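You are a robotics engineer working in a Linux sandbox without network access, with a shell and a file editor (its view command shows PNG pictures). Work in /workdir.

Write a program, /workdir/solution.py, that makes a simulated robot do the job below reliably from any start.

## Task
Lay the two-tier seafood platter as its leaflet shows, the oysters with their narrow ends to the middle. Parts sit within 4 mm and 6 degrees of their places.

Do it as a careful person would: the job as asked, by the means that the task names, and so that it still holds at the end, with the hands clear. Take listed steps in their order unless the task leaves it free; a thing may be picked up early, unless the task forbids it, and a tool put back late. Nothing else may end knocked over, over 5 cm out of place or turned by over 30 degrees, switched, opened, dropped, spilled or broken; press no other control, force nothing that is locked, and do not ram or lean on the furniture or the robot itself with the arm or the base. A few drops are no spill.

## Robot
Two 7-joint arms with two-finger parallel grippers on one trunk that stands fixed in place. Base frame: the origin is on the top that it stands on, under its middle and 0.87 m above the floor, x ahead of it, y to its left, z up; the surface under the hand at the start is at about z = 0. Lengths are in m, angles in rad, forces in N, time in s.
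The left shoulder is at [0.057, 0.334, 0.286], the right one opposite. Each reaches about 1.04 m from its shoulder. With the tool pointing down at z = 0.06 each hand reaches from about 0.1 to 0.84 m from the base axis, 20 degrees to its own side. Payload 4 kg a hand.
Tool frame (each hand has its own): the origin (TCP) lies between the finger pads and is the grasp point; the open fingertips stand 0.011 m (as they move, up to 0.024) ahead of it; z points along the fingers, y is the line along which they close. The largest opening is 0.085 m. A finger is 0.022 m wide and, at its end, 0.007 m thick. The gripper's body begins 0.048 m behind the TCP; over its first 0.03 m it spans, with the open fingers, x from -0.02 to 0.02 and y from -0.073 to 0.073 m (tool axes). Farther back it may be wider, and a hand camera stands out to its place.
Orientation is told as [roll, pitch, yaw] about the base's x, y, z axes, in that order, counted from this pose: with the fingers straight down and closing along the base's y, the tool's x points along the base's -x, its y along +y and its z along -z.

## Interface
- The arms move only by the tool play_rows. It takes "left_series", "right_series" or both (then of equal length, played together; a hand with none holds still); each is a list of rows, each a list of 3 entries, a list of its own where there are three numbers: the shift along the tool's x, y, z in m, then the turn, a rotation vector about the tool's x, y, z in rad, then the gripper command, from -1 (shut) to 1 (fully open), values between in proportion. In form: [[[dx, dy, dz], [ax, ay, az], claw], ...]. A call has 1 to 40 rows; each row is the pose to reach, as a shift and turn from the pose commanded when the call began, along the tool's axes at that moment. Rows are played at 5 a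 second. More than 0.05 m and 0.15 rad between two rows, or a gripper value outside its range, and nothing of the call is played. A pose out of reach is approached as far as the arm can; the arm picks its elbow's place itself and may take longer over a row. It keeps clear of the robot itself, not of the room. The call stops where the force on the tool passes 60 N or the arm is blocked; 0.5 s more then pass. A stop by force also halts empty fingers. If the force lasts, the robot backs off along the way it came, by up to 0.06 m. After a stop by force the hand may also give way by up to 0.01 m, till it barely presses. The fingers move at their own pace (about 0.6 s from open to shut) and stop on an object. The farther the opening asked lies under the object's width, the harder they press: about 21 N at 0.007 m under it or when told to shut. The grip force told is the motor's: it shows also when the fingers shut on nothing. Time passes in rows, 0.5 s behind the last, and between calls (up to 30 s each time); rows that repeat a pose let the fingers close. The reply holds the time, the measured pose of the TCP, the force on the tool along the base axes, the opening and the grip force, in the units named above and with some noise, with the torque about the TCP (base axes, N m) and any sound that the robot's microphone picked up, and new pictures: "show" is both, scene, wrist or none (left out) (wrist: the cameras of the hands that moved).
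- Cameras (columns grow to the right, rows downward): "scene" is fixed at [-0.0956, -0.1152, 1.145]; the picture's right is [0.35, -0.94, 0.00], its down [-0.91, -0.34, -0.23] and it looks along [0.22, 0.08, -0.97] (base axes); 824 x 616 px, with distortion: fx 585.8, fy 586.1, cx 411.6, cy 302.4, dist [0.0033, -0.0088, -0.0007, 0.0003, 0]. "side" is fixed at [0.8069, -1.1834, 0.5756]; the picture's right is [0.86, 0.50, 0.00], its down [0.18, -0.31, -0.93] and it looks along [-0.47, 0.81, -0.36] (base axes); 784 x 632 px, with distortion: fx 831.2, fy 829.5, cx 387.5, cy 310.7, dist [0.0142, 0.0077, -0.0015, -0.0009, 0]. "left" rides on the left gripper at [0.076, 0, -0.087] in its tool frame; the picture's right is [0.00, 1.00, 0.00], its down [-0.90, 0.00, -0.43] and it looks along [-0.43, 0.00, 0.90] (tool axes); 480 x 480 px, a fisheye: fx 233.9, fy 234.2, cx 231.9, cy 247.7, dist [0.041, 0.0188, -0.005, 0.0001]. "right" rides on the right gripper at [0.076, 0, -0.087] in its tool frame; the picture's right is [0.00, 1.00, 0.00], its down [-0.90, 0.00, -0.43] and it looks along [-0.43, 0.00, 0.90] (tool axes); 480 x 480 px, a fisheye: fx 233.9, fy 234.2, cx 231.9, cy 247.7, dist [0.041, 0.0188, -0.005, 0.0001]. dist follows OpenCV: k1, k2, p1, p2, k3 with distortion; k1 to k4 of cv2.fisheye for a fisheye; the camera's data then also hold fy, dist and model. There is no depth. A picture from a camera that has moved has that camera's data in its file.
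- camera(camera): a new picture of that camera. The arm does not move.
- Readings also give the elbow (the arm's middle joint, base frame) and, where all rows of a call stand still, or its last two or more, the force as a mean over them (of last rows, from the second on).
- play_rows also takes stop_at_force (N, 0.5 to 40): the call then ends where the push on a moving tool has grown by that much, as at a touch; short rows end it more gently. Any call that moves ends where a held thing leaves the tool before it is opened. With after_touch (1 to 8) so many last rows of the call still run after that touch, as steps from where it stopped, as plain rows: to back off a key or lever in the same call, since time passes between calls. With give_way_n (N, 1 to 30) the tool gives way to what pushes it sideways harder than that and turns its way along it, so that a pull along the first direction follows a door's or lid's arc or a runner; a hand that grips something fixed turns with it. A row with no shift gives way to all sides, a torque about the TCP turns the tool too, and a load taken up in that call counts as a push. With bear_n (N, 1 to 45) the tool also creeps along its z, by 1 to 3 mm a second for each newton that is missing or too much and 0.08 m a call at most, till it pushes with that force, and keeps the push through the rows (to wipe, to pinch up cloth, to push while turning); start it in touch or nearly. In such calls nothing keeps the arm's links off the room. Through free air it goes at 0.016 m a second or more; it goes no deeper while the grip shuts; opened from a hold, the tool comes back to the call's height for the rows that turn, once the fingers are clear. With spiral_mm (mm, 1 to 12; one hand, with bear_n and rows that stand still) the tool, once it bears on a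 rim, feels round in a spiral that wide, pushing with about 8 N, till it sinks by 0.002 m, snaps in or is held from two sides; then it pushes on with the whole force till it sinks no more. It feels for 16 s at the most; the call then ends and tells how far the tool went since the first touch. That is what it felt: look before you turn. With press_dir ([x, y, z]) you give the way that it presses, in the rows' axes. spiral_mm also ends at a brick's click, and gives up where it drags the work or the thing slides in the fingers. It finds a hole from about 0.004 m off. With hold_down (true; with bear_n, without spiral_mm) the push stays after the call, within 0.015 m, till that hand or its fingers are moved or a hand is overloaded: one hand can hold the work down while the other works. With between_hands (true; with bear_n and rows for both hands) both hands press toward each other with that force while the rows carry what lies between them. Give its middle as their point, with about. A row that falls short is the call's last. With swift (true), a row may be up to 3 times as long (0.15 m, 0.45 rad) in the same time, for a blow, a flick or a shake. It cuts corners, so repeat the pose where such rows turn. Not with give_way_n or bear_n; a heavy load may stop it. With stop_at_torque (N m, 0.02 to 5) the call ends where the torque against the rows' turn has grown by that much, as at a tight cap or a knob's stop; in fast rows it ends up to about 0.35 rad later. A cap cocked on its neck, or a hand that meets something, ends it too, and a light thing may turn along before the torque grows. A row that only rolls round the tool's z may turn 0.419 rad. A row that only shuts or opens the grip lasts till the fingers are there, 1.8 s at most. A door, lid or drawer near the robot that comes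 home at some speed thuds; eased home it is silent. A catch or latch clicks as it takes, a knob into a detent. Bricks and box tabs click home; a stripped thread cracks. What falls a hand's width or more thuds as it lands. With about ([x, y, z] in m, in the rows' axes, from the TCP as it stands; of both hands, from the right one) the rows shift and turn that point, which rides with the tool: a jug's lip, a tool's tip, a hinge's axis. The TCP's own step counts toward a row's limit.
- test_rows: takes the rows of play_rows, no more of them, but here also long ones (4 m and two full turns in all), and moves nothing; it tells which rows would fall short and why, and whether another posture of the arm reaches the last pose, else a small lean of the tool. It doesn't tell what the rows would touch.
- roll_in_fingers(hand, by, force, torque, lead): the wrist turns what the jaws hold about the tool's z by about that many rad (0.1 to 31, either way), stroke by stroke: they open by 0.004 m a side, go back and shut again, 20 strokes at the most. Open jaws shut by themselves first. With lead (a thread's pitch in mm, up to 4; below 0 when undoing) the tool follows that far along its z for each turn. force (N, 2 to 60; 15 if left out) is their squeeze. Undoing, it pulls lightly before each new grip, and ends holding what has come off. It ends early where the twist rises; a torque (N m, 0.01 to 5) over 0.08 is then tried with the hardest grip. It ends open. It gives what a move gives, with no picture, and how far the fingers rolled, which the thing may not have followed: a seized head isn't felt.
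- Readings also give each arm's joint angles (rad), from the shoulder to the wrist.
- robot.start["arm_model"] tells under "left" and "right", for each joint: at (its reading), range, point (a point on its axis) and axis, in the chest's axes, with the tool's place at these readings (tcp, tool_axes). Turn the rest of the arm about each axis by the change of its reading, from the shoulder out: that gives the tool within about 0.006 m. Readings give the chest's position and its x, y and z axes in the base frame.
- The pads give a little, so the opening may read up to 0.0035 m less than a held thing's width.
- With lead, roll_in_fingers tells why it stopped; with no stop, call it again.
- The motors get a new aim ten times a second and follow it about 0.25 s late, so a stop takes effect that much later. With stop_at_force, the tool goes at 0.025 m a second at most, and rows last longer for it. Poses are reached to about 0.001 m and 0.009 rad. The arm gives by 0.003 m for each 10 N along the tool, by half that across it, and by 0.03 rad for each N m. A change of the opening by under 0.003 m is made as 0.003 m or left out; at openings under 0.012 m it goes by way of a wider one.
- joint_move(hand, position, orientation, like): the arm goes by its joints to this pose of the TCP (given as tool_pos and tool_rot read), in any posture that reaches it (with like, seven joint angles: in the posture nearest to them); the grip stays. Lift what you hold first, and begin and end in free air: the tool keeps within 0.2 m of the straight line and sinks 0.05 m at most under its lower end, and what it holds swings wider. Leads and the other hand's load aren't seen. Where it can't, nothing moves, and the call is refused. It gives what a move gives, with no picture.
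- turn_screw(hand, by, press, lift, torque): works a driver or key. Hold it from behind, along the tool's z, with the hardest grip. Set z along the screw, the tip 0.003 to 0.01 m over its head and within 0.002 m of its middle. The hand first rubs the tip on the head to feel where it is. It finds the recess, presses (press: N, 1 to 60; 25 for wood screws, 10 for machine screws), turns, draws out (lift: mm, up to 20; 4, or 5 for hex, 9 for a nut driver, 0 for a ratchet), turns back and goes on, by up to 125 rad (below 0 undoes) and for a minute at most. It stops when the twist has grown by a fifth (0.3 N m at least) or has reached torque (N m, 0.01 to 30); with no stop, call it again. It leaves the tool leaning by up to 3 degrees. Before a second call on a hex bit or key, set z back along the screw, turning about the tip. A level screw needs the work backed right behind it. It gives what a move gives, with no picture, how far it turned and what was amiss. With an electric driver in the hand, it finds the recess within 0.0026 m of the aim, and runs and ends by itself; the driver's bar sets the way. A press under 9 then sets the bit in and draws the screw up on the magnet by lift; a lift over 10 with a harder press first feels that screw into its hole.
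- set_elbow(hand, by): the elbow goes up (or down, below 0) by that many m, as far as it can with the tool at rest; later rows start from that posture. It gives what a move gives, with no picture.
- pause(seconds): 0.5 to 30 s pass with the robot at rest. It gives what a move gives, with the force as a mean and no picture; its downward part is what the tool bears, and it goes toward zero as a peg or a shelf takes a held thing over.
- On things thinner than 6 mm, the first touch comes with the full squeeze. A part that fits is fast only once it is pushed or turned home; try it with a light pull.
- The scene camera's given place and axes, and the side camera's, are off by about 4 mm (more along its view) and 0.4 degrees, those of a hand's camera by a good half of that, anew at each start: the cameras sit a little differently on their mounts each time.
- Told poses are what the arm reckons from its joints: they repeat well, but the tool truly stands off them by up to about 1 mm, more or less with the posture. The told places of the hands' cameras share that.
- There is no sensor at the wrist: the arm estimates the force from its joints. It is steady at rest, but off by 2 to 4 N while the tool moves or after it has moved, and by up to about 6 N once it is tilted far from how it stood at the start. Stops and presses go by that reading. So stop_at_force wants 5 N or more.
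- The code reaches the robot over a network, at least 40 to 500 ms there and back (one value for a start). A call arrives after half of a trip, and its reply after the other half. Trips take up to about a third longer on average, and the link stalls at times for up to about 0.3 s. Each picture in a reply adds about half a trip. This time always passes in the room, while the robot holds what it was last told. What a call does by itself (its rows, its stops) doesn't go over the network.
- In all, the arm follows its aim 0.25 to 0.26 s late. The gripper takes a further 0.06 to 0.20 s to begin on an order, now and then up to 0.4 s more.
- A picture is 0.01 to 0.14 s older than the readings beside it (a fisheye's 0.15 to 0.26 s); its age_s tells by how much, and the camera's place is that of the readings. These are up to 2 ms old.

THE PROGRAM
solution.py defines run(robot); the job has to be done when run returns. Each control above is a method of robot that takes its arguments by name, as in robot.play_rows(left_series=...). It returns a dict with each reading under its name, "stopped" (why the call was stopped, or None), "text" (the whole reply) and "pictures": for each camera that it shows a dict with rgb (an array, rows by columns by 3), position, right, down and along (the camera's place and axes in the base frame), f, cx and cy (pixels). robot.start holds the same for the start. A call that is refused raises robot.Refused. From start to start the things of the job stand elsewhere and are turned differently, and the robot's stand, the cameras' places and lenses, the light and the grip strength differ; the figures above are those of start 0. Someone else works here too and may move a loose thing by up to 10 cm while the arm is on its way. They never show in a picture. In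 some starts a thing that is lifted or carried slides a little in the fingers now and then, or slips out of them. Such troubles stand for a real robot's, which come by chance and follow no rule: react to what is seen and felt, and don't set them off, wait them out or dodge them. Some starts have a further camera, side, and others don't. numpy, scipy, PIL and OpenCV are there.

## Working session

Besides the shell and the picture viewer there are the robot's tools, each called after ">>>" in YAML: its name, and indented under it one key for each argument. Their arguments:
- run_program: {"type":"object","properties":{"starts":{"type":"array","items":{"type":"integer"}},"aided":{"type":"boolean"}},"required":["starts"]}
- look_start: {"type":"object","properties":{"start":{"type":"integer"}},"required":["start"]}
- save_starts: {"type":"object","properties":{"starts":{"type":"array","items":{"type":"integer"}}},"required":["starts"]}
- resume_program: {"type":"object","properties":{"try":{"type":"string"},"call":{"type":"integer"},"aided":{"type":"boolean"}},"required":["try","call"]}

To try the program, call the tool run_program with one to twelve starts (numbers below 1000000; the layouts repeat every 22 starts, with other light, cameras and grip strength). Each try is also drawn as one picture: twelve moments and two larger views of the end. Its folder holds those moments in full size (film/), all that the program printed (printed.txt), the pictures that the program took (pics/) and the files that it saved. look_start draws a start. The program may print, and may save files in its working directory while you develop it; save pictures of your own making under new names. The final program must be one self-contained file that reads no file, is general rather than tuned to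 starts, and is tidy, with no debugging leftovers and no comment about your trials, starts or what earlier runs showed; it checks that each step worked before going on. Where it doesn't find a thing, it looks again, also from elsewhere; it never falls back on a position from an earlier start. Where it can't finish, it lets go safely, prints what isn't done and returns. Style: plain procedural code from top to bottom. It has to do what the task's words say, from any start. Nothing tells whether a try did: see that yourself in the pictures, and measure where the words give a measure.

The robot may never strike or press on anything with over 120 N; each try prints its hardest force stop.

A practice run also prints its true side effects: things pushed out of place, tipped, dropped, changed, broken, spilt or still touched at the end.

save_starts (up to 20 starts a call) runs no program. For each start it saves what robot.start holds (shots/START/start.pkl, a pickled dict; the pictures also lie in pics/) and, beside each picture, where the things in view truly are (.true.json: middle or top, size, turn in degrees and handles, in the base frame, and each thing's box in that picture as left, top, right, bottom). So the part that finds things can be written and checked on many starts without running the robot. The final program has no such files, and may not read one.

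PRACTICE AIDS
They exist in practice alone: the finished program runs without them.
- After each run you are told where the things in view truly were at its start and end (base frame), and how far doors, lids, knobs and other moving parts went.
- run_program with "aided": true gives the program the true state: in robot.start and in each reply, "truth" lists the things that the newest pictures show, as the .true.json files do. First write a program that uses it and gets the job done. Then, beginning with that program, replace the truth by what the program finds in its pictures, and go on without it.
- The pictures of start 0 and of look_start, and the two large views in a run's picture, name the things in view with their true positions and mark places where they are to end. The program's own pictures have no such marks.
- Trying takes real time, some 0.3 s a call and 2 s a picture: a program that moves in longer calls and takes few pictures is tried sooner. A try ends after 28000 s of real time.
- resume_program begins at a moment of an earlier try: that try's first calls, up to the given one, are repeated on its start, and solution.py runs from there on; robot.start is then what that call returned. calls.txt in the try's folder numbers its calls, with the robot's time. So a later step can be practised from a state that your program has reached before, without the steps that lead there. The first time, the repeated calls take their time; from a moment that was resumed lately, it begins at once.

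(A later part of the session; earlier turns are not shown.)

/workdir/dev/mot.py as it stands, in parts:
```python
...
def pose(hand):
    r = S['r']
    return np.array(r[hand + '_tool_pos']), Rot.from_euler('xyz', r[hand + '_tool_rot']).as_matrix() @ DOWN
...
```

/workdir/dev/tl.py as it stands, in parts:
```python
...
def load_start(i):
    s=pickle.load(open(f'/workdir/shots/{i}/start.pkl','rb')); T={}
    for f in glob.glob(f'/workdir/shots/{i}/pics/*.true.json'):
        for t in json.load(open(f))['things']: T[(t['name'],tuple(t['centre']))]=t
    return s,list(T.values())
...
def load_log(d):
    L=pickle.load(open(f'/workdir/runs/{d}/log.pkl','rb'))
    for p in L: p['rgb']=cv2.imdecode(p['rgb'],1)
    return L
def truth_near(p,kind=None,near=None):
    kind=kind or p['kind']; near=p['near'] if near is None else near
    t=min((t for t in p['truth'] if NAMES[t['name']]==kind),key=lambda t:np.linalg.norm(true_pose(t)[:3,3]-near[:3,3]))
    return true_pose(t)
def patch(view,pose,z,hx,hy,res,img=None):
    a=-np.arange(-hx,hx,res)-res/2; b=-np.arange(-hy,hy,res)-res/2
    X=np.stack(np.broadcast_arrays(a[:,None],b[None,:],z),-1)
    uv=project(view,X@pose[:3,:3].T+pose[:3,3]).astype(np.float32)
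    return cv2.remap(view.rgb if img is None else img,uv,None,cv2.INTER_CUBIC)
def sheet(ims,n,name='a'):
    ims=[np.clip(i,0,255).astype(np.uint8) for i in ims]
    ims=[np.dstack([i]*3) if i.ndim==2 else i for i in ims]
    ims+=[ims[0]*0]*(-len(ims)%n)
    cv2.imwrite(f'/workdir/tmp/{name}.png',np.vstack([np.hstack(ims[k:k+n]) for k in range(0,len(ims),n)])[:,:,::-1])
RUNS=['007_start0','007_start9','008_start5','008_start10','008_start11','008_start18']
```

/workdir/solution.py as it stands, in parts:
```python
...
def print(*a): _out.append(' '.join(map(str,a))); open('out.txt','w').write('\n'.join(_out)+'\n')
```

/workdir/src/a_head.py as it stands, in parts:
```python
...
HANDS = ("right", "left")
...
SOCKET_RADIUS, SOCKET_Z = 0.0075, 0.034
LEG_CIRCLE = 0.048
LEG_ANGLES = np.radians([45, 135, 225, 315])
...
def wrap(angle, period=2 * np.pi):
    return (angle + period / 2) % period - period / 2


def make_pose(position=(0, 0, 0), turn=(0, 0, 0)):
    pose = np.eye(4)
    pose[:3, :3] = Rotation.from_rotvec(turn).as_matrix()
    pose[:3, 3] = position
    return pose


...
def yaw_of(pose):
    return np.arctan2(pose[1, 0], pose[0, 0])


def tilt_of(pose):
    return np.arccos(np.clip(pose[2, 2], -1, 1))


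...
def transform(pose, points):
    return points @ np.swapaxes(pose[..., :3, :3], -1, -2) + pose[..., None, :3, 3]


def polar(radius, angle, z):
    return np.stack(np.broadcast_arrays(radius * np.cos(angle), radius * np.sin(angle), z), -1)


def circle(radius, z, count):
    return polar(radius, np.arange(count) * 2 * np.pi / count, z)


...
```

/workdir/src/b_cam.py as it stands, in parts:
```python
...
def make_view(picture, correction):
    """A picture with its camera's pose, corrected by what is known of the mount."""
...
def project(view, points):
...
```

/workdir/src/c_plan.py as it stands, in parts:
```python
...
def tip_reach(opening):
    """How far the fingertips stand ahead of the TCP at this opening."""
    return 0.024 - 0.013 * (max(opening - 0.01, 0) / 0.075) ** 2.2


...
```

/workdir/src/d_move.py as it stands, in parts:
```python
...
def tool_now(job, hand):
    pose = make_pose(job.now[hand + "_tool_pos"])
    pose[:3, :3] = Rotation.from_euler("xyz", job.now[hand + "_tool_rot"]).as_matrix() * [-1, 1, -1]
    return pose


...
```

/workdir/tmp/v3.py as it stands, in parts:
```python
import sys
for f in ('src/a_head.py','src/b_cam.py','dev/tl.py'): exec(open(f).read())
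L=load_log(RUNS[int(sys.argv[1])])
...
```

View /workdir/tmp/a.png

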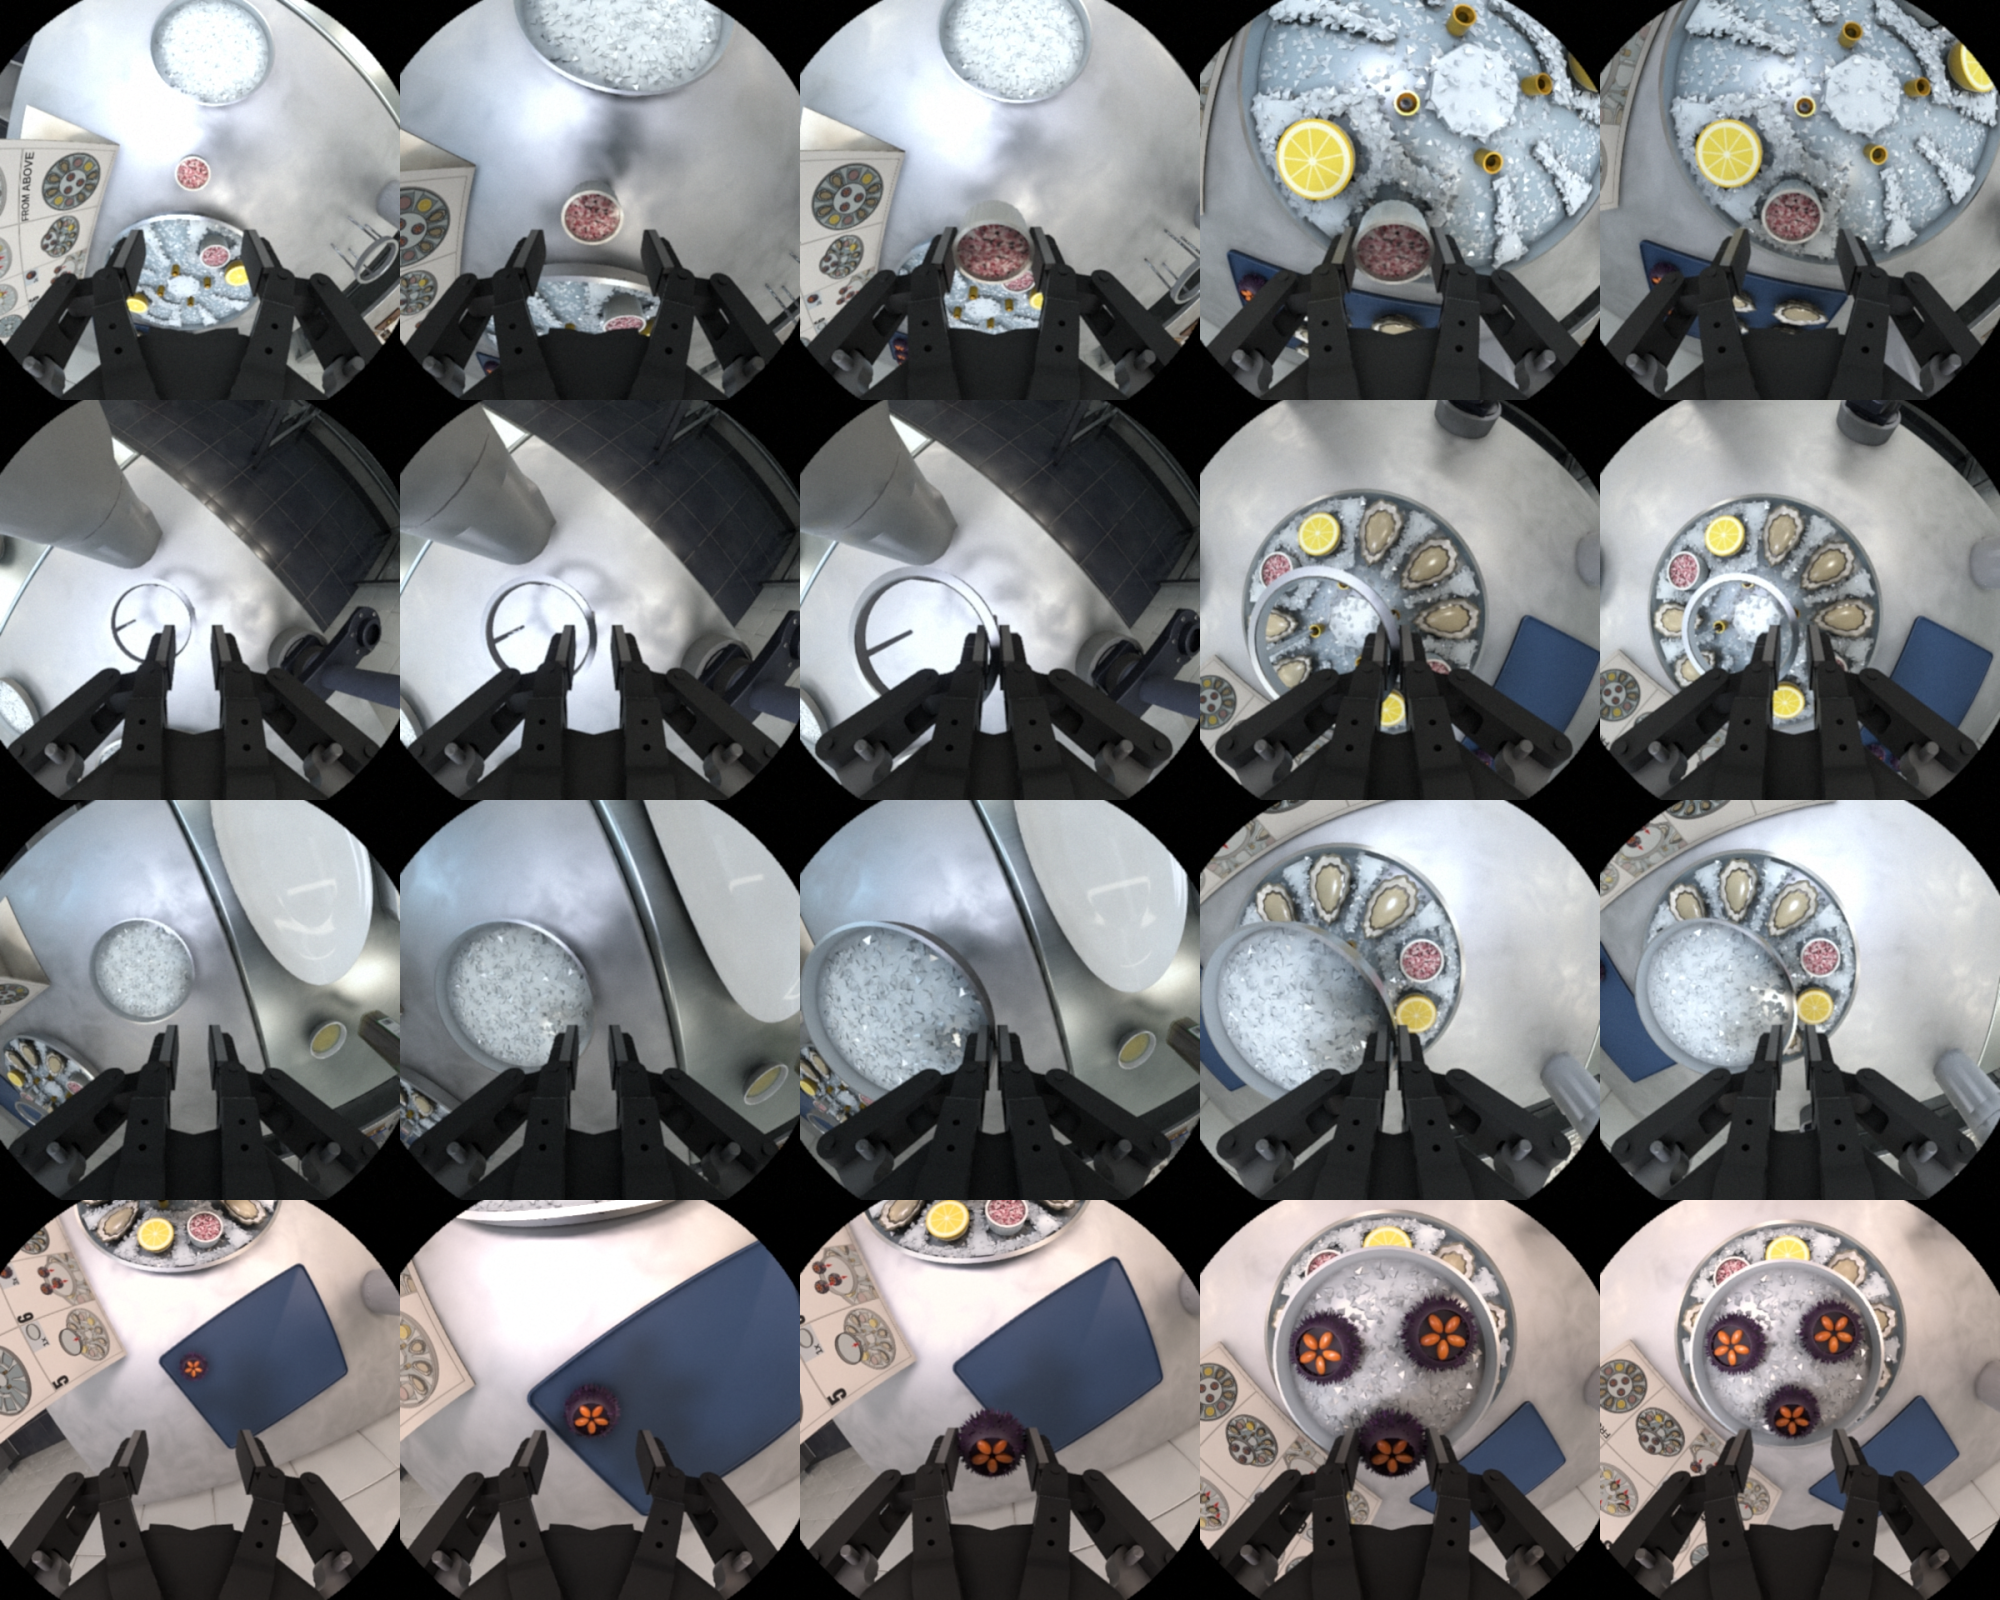

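```bash
cd /workdir && cat > tmp/v4.py <<'E'
import sys
for f in ('src/a_head.py','src/b_cam.py','dev/tl.py'): exec(open(f).read())
ims=[]
for d in RUNS:
    L=load_log(d)
    for p in [p for p in L if p['tag']=='calib'][1::2][:3]:
        v=make_view(p,np.eye(4)); P=truth_near(p,'platter',np.eye(4))
        for s in transform(P,polar(LEG_CIRCLE,LEG_ANGLES,0)):
            ims.append(patch(v,make_pose(s),0.034,0.015,0.015,0.0002))
sheet(ims,12)
E
python3 tmp/v4.py
```

```text
(no output)
```

View /workdir/tmp/a.png

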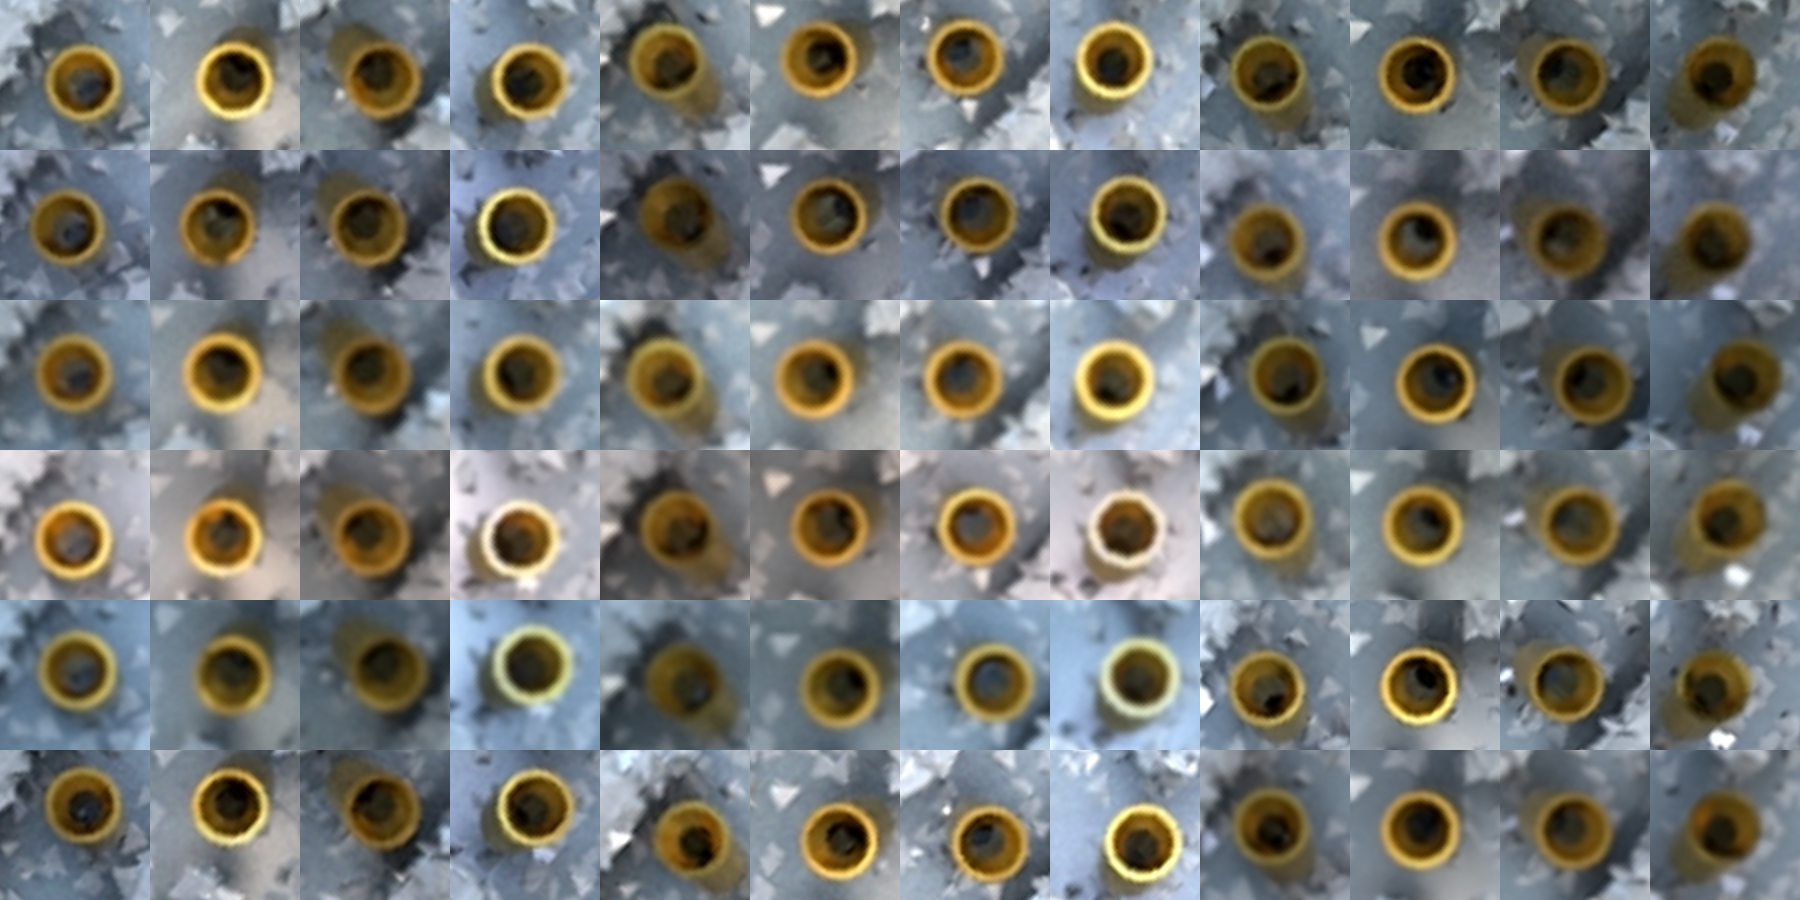

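```bash
cd /workdir && cat > tmp/v5.py <<'E'
import sys
for f in ('src/a_head.py','src/b_cam.py','src/c_plan.py','src/d_move.py','dev/tl.py'): exec(open(f).read())
L=load_log(RUNS[3]); ims=[]
def boxes(opening):
    half, tip = opening / 2, tip_reach(opening)
    return np.array([
        [[-0.011, half , tip - 0.04], [0.011, half + 0.007, tip]],
        [[-0.011, half , tip - 0.04], [0.011, half + 0.013, tip - 0.02]],
        [[-0.019, half-0.008, -0.048], [0.019, min(half + 0.04, 0.075), tip - 0.039]],
        [[-0.02, 0, -0.078], [0.02, 0.075, -0.048]],
        [[-0.04, 0, -0.1], [0.04, 0.045, -0.078]]])
for p in [L[3]]+[[p for p in L if p['kind']==k and p['tag']==t][0] for k,t in (('pot','low'),('pot','lifted'),('stand','low'),('stand','lifted'),('oyster','lifted'))]:
    v=make_view(p,np.eye(4)); job=SimpleNamespace(now=p['read']); tool=tool_now(job,p['cam']); op=p['read'][p['cam']+'_opening']
    im=(255*(p['rgb']/255)**0.5).astype(np.uint8).copy()
    g=np.stack(np.meshgrid(*[np.linspace(0,1,5)]*3),-1).reshape(-1,3)
    for lo,hi in boxes(op):
        for s in (1,-1):
            uv=project(v,transform(tool,(lo+g*(hi-lo))*[1,s,1]))
            cv2.polylines(im,[cv2.convexHull(uv.astype(np.int32))],True,(255,0,0))
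    for a in (1.0,1.05,1.1):
        uv=project(v,transform(v.pose,polar(np.sin(a),np.linspace(0,6.28,200),np.cos(a))))
        cv2.polylines(im,[uv.astype(np.int32)],True,(0,255,0))
    ims.append(cv2.resize(im,(640,640)))
sheet(ims,3)
for i in range(22):
    s,T=load_start(i)
    out=[]
    for h in HANDS:
        p=s['pictures'][h]; g=cv2.blur(p['rgb'].max(2).astype(np.float32),(5,5)); yy,xx=np.mgrid[:480,:480]
        r=np.hypot(xx-p['cx'],yy-p['cy']); r2=np.hypot(xx-239.5,yy-239.5)
        job=SimpleNamespace(now=s); c=np.linalg.inv(tool_now(job,h))@make_view(p,np.eye(4)).pose
        out.append((p['rgb'].shape[:2],round(p['f']),round(r[g>14].max()),round(r2[g>14].max()),c[:3,3],c[:3,2]))
    print(i,out[0],s['pictures']['scene']['rgb'].shape,round(s['pictures']['scene']['f']),s['pictures']['scene']['position'])
E
python3 tmp/v5.py
```

```text
0 ((480, 480), 234, 284, 293, array([ 0.077,  0.   , -0.087]), array([-0.43 , -0.   ,  0.903])) (616, 824, 3) 586 [-0.096 -0.115  1.145]
1 ((480, 480), 234, 284, 293, array([ 0.076, -0.001, -0.087]), array([-0.43 , -0.001,  0.903])) (616, 824, 3) 580 [-0.1   -0.117  1.174]
2 ((480, 480), 234, 284, 295, array([ 0.077,  0.002, -0.087]), array([-0.432, -0.001,  0.902])) (616, 824, 3) 666 [0.108 0.07  1.146]
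3 ((480, 480), 234, 284, 293, array([ 0.074,  0.001, -0.087]), array([-0.43 ,  0.001,  0.903])) (616, 824, 3) 715 [-0.031 -0.363  1.451]
4 ((480, 480), 234, 284, 293, array([ 0.076,  0.002, -0.087]), array([-0.43 ,  0.   ,  0.903])) (616, 824, 3) 512 [ 0.006 -0.118  1.124]
5 ((480, 480), 234, 284, 295, array([ 0.076, -0.001, -0.087]), array([-0.43 ,  0.   ,  0.903])) (616, 824, 3) 744 [ 0.47  -0.027  1.137]
6 ((480, 480), 234, 284, 294, array([ 0.077, -0.001, -0.087]), array([-0.431,  0.   ,  0.902])) (616, 824, 3) 662 [0.051 0.111 1.193]
7 ((480, 480), 234, 284, 294, array([ 0.075, -0.002, -0.087]), array([-0.432,  0.001,  0.902])) (616, 824, 3) 667 [0.127 0.003 1.138]
8 ((480, 480), 234, 284, 294, array([ 0.075, -0.001, -0.087]), array([-0.43 , -0.001,  0.903])) (616, 824, 3) 738 [-0.1    0.013  1.126]
9 ((480, 480), 234, 284, 294, array([ 0.077,  0.   , -0.087]), array([-0.431, -0.001,  0.903])) (616, 824, 3) 656 [0.029 0.06  1.069]
10 ((480, 480), 234, 284, 295, array([ 0.075, -0.001, -0.087]), array([-0.43 , -0.001,  0.903])) (616, 824, 3) 779 [0.133 0.055 1.209]
11 ((480, 480), 234, 284, 293, array([ 0.075,  0.001, -0.087]), array([-0.43 , -0.001,  0.903])) (616, 824, 3) 671 [ 0.183 -0.028  1.149]
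12 ((480, 480), 234, 283, 293, array([ 0.075, -0.   , -0.087]), array([-0.431,  0.003,  0.902])) (616, 824, 3) 490 [ 0.092 -0.202  1.173]
13 ((480, 480), 234, 284, 294, array([ 0.076, -0.001, -0.087]), array([-0.429, -0.001,  0.903])) (616, 824, 3) 632 [0.107 0.051 1.163]
14 ((480, 480), 234, 284, 294, array([ 0.075,  0.001, -0.087]), array([-0.432, -0.001,  0.902])) (616, 824, 3) 653 [ 0.545 -0.125  1.161]
15 ((480, 480), 234, 284, 294, array([ 0.077,  0.001, -0.087]), array([-0.431, -0.   ,  0.902])) (616, 824, 3) 656 [0.03  0.307 1.099]
16 ((480, 480), 234, 284, 295, array([ 0.077,  0.001, -0.087]), array([-0.429, -0.001,  0.903])) (616, 824, 3) 384 [-0.097  0.004  0.805]
17 ((480, 480), 234, 284, 294, array([ 0.077,  0.001, -0.087]), array([-0.429,  0.001,  0.903])) (616, 824, 3) 609 [-0.09   0.03   1.086]
18 ((480, 480), 234, 284, 293, array([ 0.075,  0.001, -0.087]), array([-0.431,  0.001,  0.902])) (616, 824, 3) 615 [-0.042  0.109  1.09 ]
19 ((480, 480), 234, 284, 295, array([ 0.077, -0.001, -0.087]), array([-0.43 ,  0.001,  0.903])) (616, 824, 3) 633 [-0.107  0.096  1.101]
20 ((480, 480), 234, 285, 294, array([ 0.074,  0.001, -0.087]), array([-0.429,  0.   ,  0.903])) (616, 824, 3) 836 [ 1.053 -0.264  1.157]
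21 ((480, 480), 234, 284, 294, array([ 0.076, -0.001, -0.087]), array([-0.431,  0.   ,  0.903])) (616, 824, 3) 638 [-0.002  0.     1.117]
```

View /workdir/tmp/a.png

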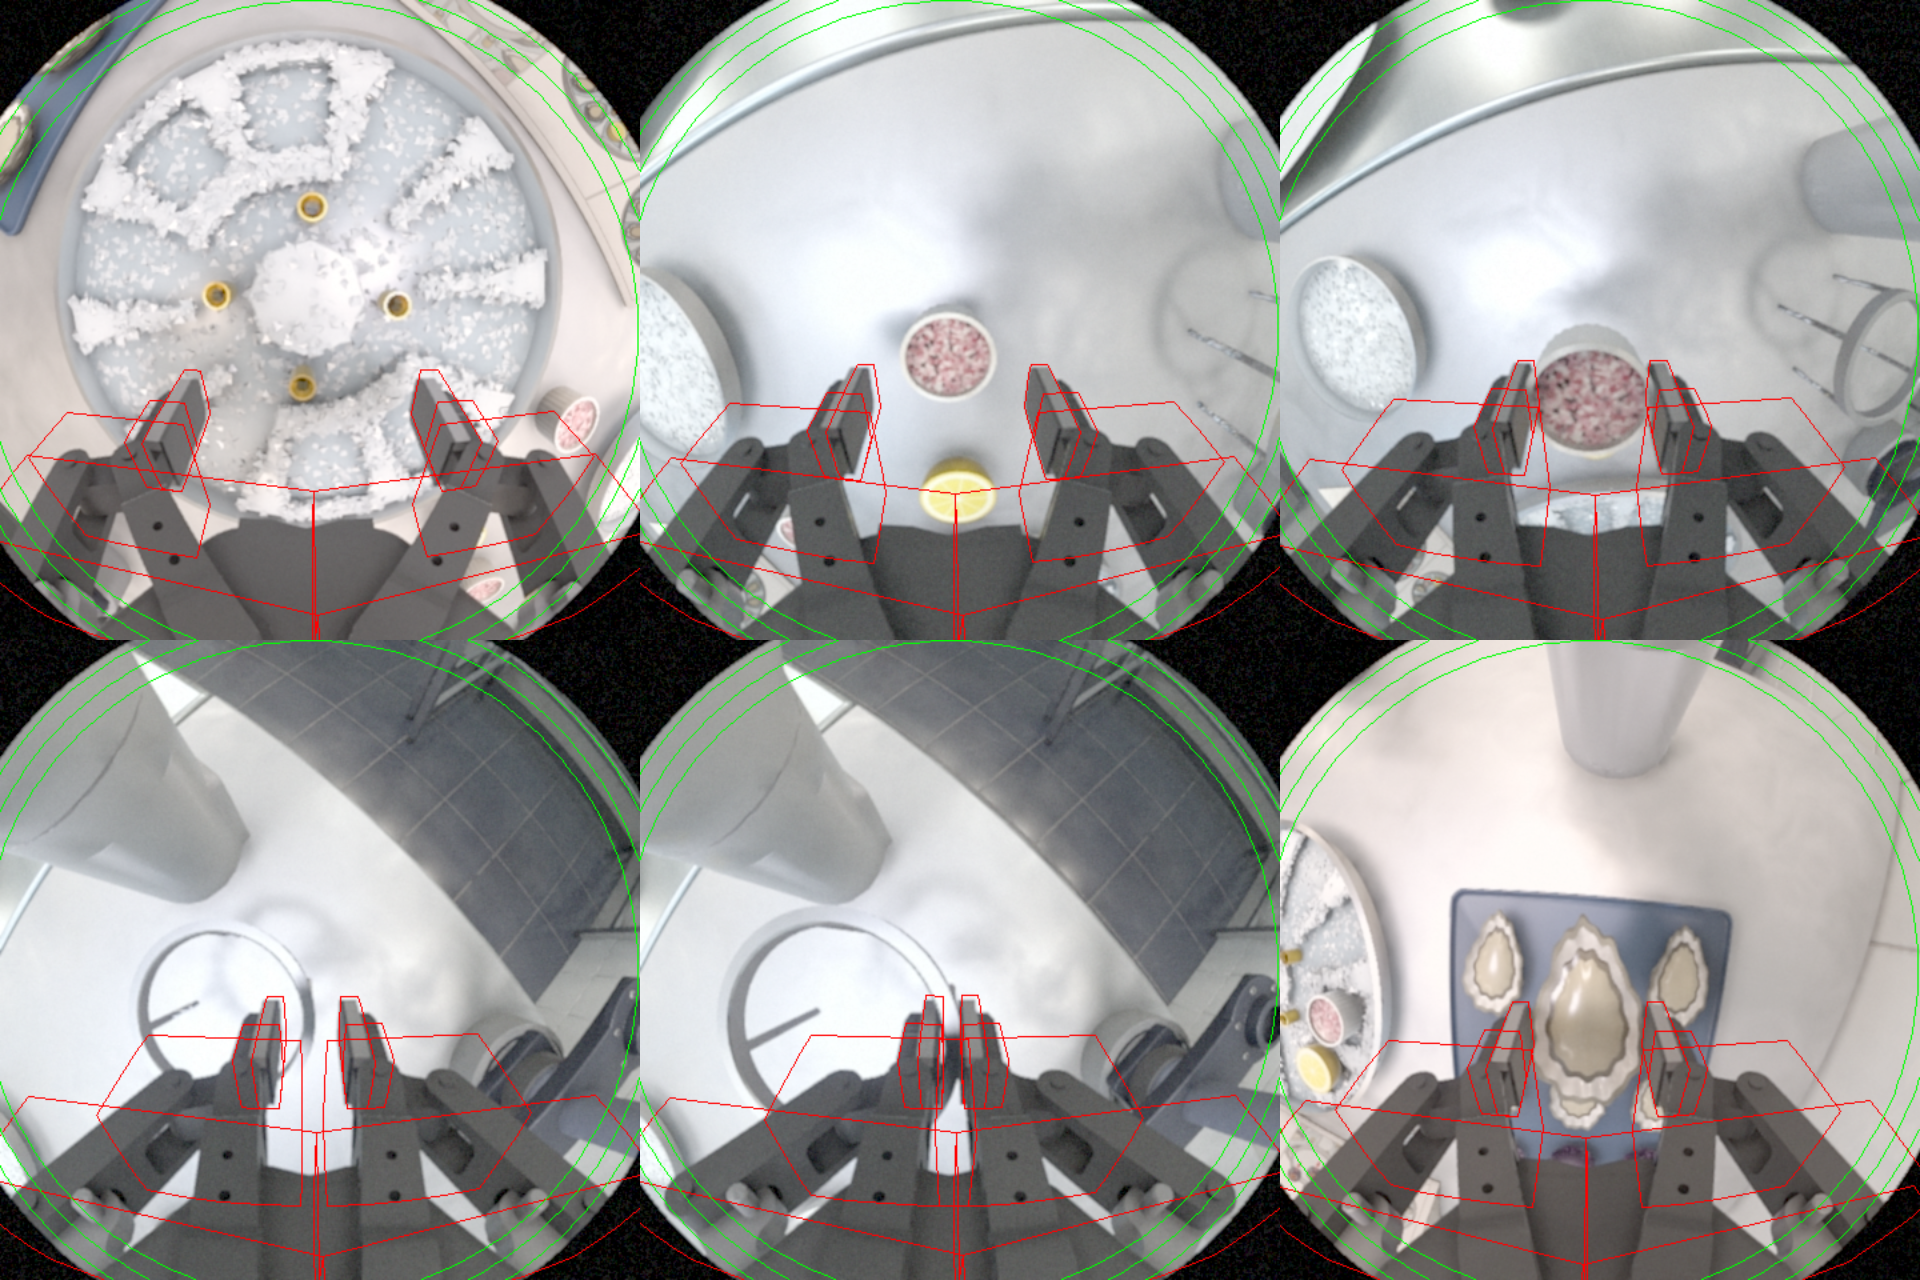

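```bash
cd /workdir && cat > src/b_cam.py <<'E'
# ----------------------------------------------------------------- cameras

# Colours as (log of red over green, log of green over blue), with their spreads.
COLOURS = {"yellow": (0.12, 0.75, 0.13, 0.35), "pink": (0.32, -0.06, 0.17, 0.15),
           "orange": (0.70, 0.65, 0.30, 0.45), "beige": (0.08, 0.27, 0.10, 0.15),
           "brass": (0.25, 0.90, 0.25, 0.55)}


def project(view, points):
    x, y, z = np.moveaxis((points - view.pose[:3, 3]) @ view.pose[:3, :3], -1, 0).astype(np.float32)
    if view.fisheye:
        k1, k2, k3, k4 = view.dist
        radius = np.sqrt(x * x + y * y) + 1e-9
        angle = np.minimum(np.arctan2(radius, z), 1.6)
        square = angle * angle
        scale = angle * (1 + square * (k1 + square * (k2 + square * (k3 + square * k4)))) / radius
        u, v = x * scale, y * scale
    else:
        k1, k2, p1, p2, k3 = view.dist
        x, y = np.clip([x, y] / np.maximum(z, 1e-3), -1.3, 1.3)
        square = x * x + y * y
        scale = 1 + square * (k1 + square * (k2 + square * k3))
        u = x * scale + 2 * p1 * x * y + p2 * (square + 2 * x * x)
        v = y * scale + 2 * p2 * x * y + p1 * (square + 2 * y * y)
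    return np.stack([u * view.focal[0] + view.centre[0], v * view.focal[1] + view.centre[1]], -1)


def sample(image, pixels):
    flat = pixels.reshape(-1, pixels.shape[-2], 2).astype(np.float32)
    values = cv2.remap(image, flat, None, cv2.INTER_LINEAR)
    return values.reshape(pixels.shape[:-1] + image.shape[2:])


def blur(image, sigma):
    return cv2.GaussianBlur(image, (0, 0), sigma)


def free_pixels(view, tool, opening):
    """Where a hand's picture shows the room rather than its own gripper or the lens's edge."""
    mask = np.zeros(view.rgb.shape[:2], np.uint8)
    lens = project(view, transform(view.pose, circle(np.sin(1.08), np.cos(1.08), 48)))
    cv2.fillPoly(mask, [lens.round().astype(np.int32)], 1)
    half, tip = opening / 2, tip_reach(opening)
    side = np.array([[-0.011, half, -0.056], [-0.011, half, tip], [0.011, half, tip], [0.011, half + 0.008, tip],
                     [0.011, half + 0.015, tip - 0.021], [0.011, half + 0.016, tip - 0.036],
                     [0.013, half + 0.03, tip - 0.04], [0.02, 0.07, -0.07], [0.03, 0.12, -0.14]])
    gripper = project(view, transform(tool, np.vstack([side[::-1], side * [1, -1, 1]])))
    cv2.fillPoly(mask, [gripper.round().astype(np.int32)], 0)
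    return cv2.erode(mask, np.ones((7, 7))).astype(np.float32)


def find_features(rgb, free):
    """Maps of colours, of directed steps in light and warmth, and of edges of either sign."""
    level = rgb.mean(2)
    grey = np.median(rgb[(free > 0) & (level >= np.median(level[free > 0]))], 0)
    logs = np.log(blur(rgb, 0.7) / grey + 0.04)
    slopes = np.stack(np.gradient(logs, axis=(1, 0)), 2) * free[..., None, None]
    features = {}
    for name, mix in (("light", [0.5, 0.4, 0.1]), ("warm", [0.7, 0.3, -1]), ("red", [2, -2, 0])):
        slope = slopes @ np.float32(mix)
        features[name] = slope / np.sqrt(3 * blur((slope ** 2).sum(2), 3) + 0.02 ** 2)[..., None]
    across, down = slopes[:, :, 0], slopes[:, :, 1]
    edges = np.dstack([(across ** 2 - down ** 2).mean(2), (2 * across * down).mean(2)])
    energy = (across ** 2 + down ** 2).mean(2)
    features["edge"] = edges / (0.5 * energy + 1.5 * blur(energy, 3) + 0.012 ** 2)[..., None]
    grain = blur(energy, 2) - np.linalg.norm(blur(edges, 2), axis=2)
    features["grain"] = grain / (grain + 0.015 ** 2)
    for name, (red, green, red_spread, green_spread) in COLOURS.items():
        off = (-np.diff(logs) - np.float32([red, green])) / np.float32([red_spread, green_spread])
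        features[name] = free / (1 + (off ** 2).sum(2) ** 2)
    return features


def make_view(picture, correction, tool=None, opening=0):
    """A picture's features with its camera's pose, corrected by what is known of the mount."""
    axes = np.array([picture["right"], picture["down"], picture["along"]]).T
    told = make_pose(picture["position"], Rotation.from_matrix(axes).as_rotvec())
    view = SimpleNamespace(told=told, pose=told @ correction, rgb=picture["rgb"].astype(np.float32),
                           fisheye=picture["model"] == "fisheye", dist=[float(k) for k in picture["dist"]],
                           focal=[float(picture["f"]), float(picture["fy"])],
                           centre=[float(picture["cx"]), float(picture["cy"])])
    view.free = np.ones_like(view.rgb[..., 0]) if tool is None else free_pixels(view, tool, opening)
    view.features = find_features(view.rgb, view.free)
    return view


E
python3 - <<'E'
import re
s=open('/workdir/src/a_head.py').read()
s=s.replace('''    pose = np.eye(4)
    pose[:3, :3] = Rotation.from_rotvec(turn).as_matrix()
    pose[:3, 3] = position
    return pose
''','''    pose = np.tile(np.eye(4), np.shape(position)[:-1] + (1, 1))
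    pose[..., :3, :3] = Rotation.from_rotvec(turn).as_matrix()
    pose[..., :3, 3] = position
    return pose
''')
open('/workdir/src/a_head.py','w').write(s)
E
cat >> dev/tl.py <<'E'

def vw(p,corr=None):
    if p['cam'] in HANDS:
        return make_view(p,np.eye(4) if corr is None else corr[p['cam']],tool_now(SimpleNamespace(now=p['read']),p['cam']),p['read'][p['cam']+'_opening'])
    return make_view(p,np.eye(4))
def err(P,T,folds=1):
    return np.r_[(P[:3,3]-T[:3,3])*1000,np.degrees(wrap(yaw_of(P)-yaw_of(T),2*np.pi/folds)),np.degrees(tilt_of(P))]
E
cat > dev/all.py <<'E'
import sys,glob
for f in sorted(glob.glob('/workdir/src/*.py'))+['/workdir/dev/tl.py']: exec(compile(open(f).read(),f,'exec'))
E
cat > tmp/v6.py <<'E'
exec(open('dev/all.py').read())
ims=[]
for d in RUNS[2:5]:
    L=load_log(d)
    p=[p for p in L if p['tag']=='calib'][int(sys.argv[1])]
    t0=time.time(); v=vw(p); print(time.time()-t0); F=v.features
    ims+=[v.rgb*(0.4+0.6*v.free[...,None]),np.linalg.norm(F['edge'],axis=2)*255,F['grain']*255,np.dstack([F['pink'],F['yellow'],F['orange']])*255,np.dstack([F['brass'],F['beige'],F['beige']])*255]
sheet([cv2.resize(i,(400,400),interpolation=cv2.INTER_AREA) for i in ims],5)
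E
python3 tmp/v6.py 4
```

```text
0.11972188949584961
0.10551285743713379
0.1052393913269043
```

View /workdir/tmp/a.png

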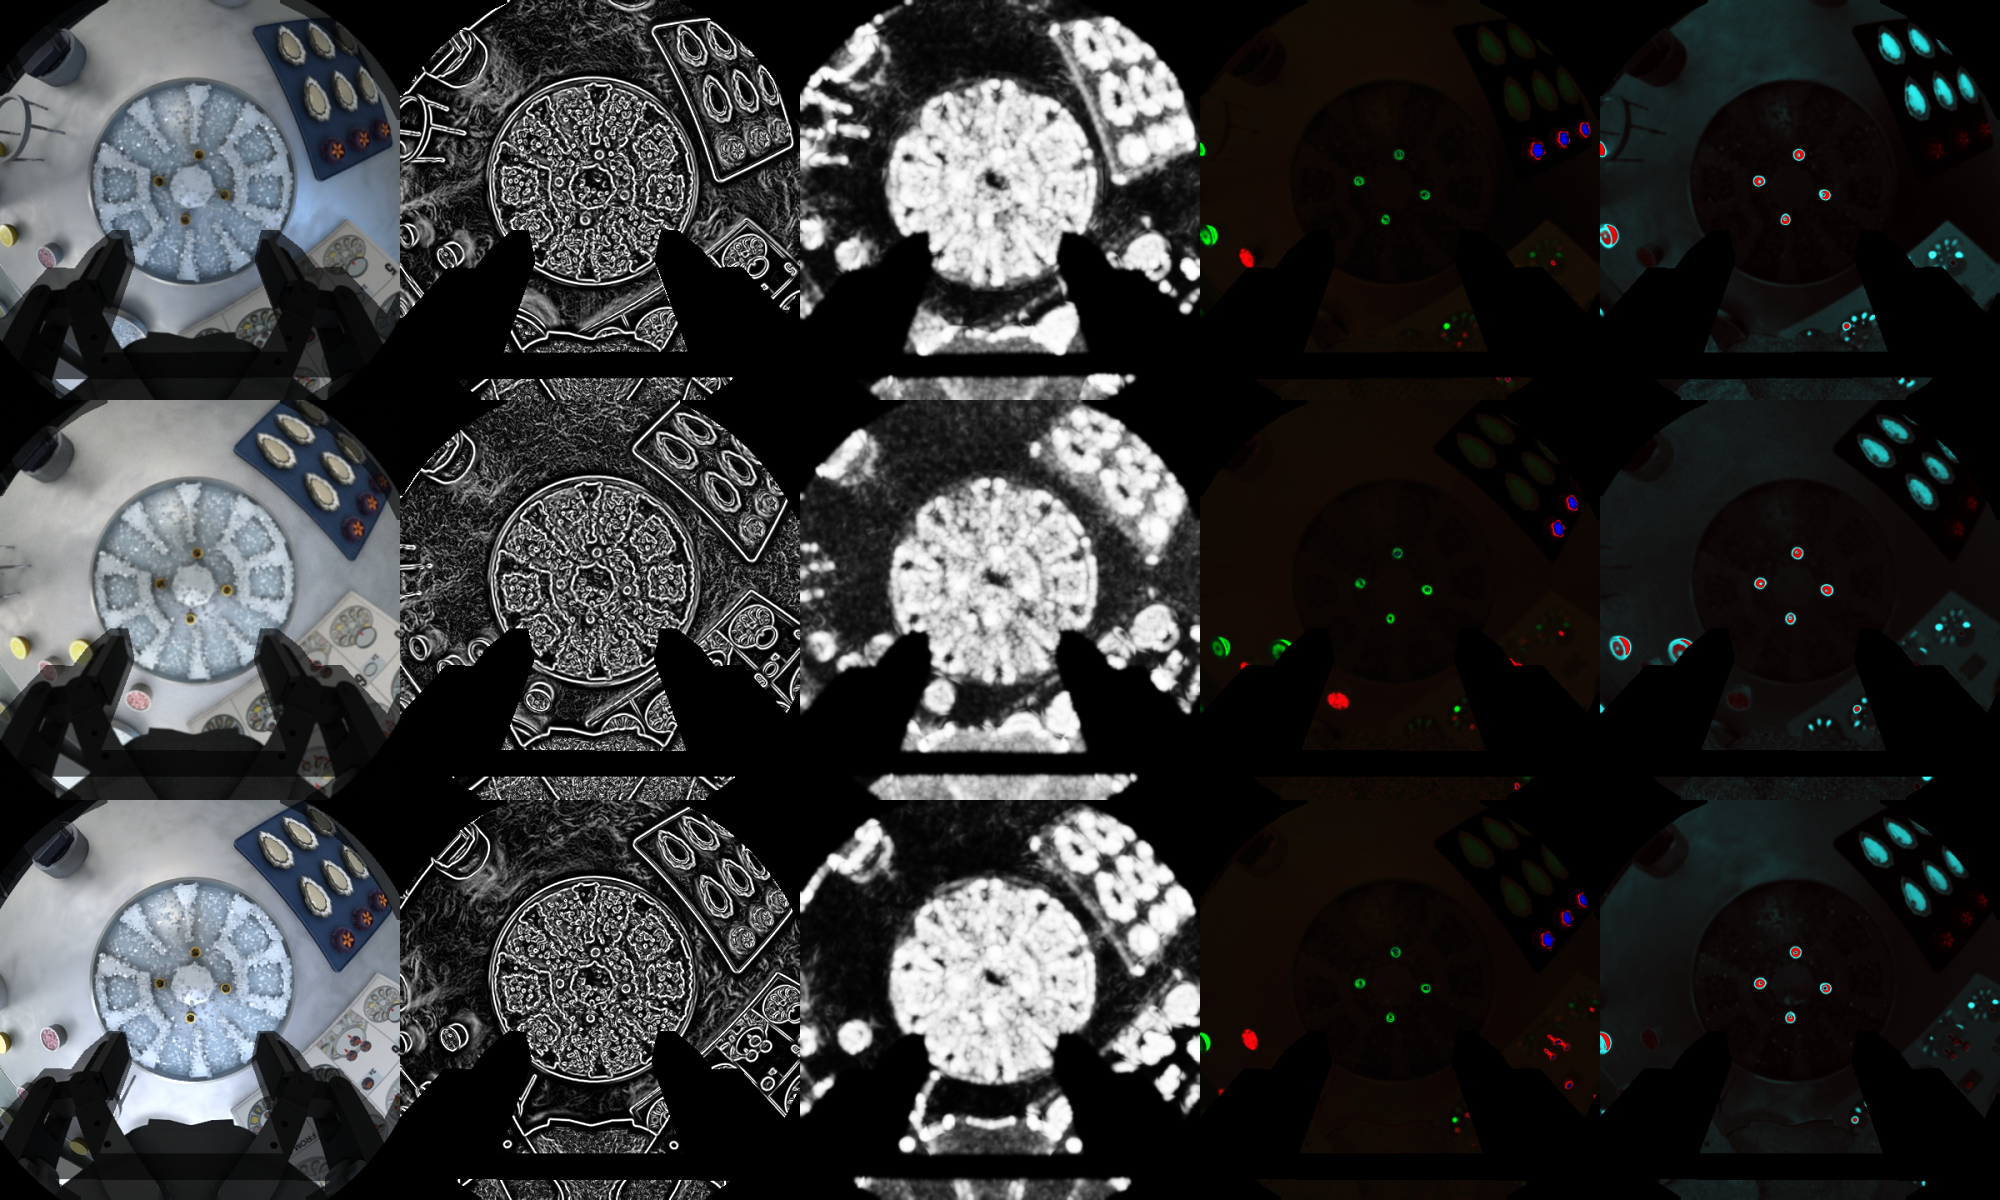

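```bash
cd /workdir && python3 - <<'E'
s=open('/workdir/src/b_cam.py').read()
s=s.replace('''    side = np.array([[-0.011, half, -0.056], [-0.011, half, tip], [0.011, half, tip], [0.011, half + 0.008, tip],
                     [0.011, half + 0.015, tip - 0.021], [0.011, half + 0.016, tip - 0.036],
                     [0.013, half + 0.03, tip - 0.04], [0.02, 0.07, -0.07], [0.03, 0.12, -0.14]])
''','''    side = np.array([[0.02, 0.55 * half, -0.055], [-0.011, half, tip - 0.04], [-0.011, half, tip],
                     [0.011, half, tip], [0.011, half + 0.008, tip], [0.011, half + 0.015, tip - 0.021],
                     [0.011, half + 0.016, tip - 0.038], [0.011, half + 0.03, tip - 0.042],
                     [0.02, 0.07, -0.07], [0.02, 0.12, -0.14], [0.02, 0.02, -0.2]])
''')
open('/workdir/src/b_cam.py','w').write(s)
E
cat > src/b_fit.py <<'E'
def agreement(view, kind, poses):
    """How well a picture shows a thing at each of the poses."""
    eyes = transform(np.linalg.inv(poses), view.pose[None, :3, 3])
    total = np.zeros(len(poses))
    for feature, weight, line in marks(kind, eyes):
        pixels = project(view, transform(poses, line))
        values = sample(view.features[feature], (pixels[:, 1:] + pixels[:, :-1]) / 2)
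        if values.ndim == 3:
            normal = np.diff(pixels, axis=1).view(np.complex64)[..., 0] * -1j
            normal = (normal / (abs(normal) + 1e-6)) ** (2 if feature == "edge" else 1)
            values = values[..., 0] * normal.real + values[..., 1] * normal.imag
        total += (weight * values).mean(1)
    return total


def fit(views, kind, pose, limits, pivot=None, draws=600):
    """The pose near the given one that agrees best with the views, and its score.

    The limits bound the shift along, and the turn about, the three axes of the
    pivot frame. The search is a differential evolution.
    """
    pivot = make_pose(pose[:3, 3]) if pivot is None else pivot

    def poses_of(shares):
        return pivot @ make_pose(*np.hsplit(shares * limits, 2)) @ np.linalg.inv(pivot) @ pose

    def scores_of(shares):
        poses = poses_of(shares)
        return np.mean([agreement(view, kind, poses) for view in views], 0) - 0.015 * (shares ** 2).sum(1)

    random = np.random.default_rng(0)
    swarm = random.triangular(-1, 0, 1, (draws, 6)) * np.sign(limits)
    swarm[:draws // 6] *= 0.3
    scores = scores_of(swarm)
    keep = np.argsort(-scores)[:60]
    swarm, scores = swarm[keep], scores[keep]
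    for _ in range(8 * np.count_nonzero(limits)):
        leaders = swarm[random.choice(np.argsort(-scores)[:12], 60)]
        trials = swarm + 0.6 * (leaders - swarm + random.permutation(swarm) - random.permutation(swarm))
        trials = np.clip(trials, -1, 1)
        gains = scores_of(trials)
        better = gains > scores
        swarm[better], scores[better] = trials[better], gains[better]
    return poses_of(swarm)[np.argmax(scores)], scores.max()


E
cat > src/b_dmarks.py <<'E'
def loop(radius, z, count=36):
    return polar(radius, np.linspace(0, 2 * np.pi, count + 1), z)


def marks(kind, eyes):
    if kind == "socket":
        return [("warm", 0.4, loop(SOCKET_RADIUS, 0, 24)), ("light", -0.5, loop(0.0058, 0, 24)),
                ("brass", 0.3, loop(0.005, 0, 12))]
E
cat > tmp/c1.py <<'E'
exec(open('dev/all.py').read())
SOCK=polar(LEG_CIRCLE,LEG_ANGLES,SOCKET_Z)
OBS={}
for d in RUNS:
    L=load_log(d); obs=[]
    t0=time.time()
    for p in [p for p in L if p['tag']=='calib' or (p['tag'] in('above','placed') and p['kind'] in('lemon','pot','oyster'))]:
        v=vw(p); T=truth_near(p,'platter',np.eye(4))
        for k,s in enumerate(transform(T,SOCK)):
            P,sc=fit([v],'socket',make_pose(s),[0.008,0.008,0,0,0,0],draws=200)
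            vis=sample(v.free,project(v,transform(P,loop(0.009,0)))).min()
            obs.append(dict(tag=p['tag'],cam=p['cam'],k=k,uv=project(v,P[:3,3]),sc=sc,vis=vis,T=T,view=SimpleNamespace(**{a:b for a,b in vars(v).items() if a not in('rgb','features','free')})))
    print(d,time.time()-t0,np.array([o['sc'] for o in obs if o['tag']=='calib']).round(2))
    OBS[d]=obs
pickle.dump(OBS,open('tmp/sock.pkl','wb'))
E
python3 tmp/c1.py
```

```text
007_start0 4.018148183822632 [0.98 0.93 0.94 0.82 0.9  0.8  0.79 0.86 0.93 0.94 0.99 0.8  0.82 0.78 0.86 0.85 0.9  0.96 0.92 0.85 0.85 0.75 0.87 0.78 0.98 0.89 0.99 1.   0.84 0.75 0.82 0.82]
007_start9 4.030638933181763 [1.   0.98 0.94 0.91 0.97 0.89 0.84 0.9  0.96 1.04 1.   0.82 0.79 0.92 0.9  0.86 0.92 0.9  0.89 0.8  0.92 0.86 0.89 0.88 0.96 0.94 0.95 0.87 0.89 0.89 0.95 0.93]
008_start5 3.9581871032714844 [0.89 0.97 0.88 0.87 0.95 0.81 0.84 0.91 0.86 0.91 0.91 0.8  0.85 0.9  0.93 0.9  0.91 1.01 0.95 0.92 0.88 0.82 0.84 0.83 1.   0.94 0.99 0.98 0.87 0.74 0.9  0.84]
008_start10 4.054680585861206 [0.84 0.92 0.84 0.62 0.92 0.82 0.81 0.79 0.91 0.98 0.91 0.63 0.83 0.91 0.91 0.71 0.87 0.92 0.9  0.77 0.99 0.87 0.97 0.85 0.89 0.86 0.95 0.78 0.93 0.8  0.89 0.72]
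008_start11 3.997525691986084 [0.92 0.93 0.89 0.72 1.01 0.92 0.88 0.89 0.92 0.95 0.9  0.68 0.83 0.92 1.   0.86 0.97 0.97 0.96 0.8  0.9  0.82 0.92 0.81 1.01 0.98 0.99 0.83 0.95 0.83 0.93 0.83]
008_start18 4.01594877243042 [0.96 0.97 0.97 0.89 0.85 0.76 0.78 0.84 0.84 0.95 1.   0.88 0.71 0.78 0.87 0.86 0.86 0.88 0.92 0.85 0.82 0.81 0.89 0.83 0.89 0.86 0.95 0.94 0.89 0.79 0.86 0.91]
```

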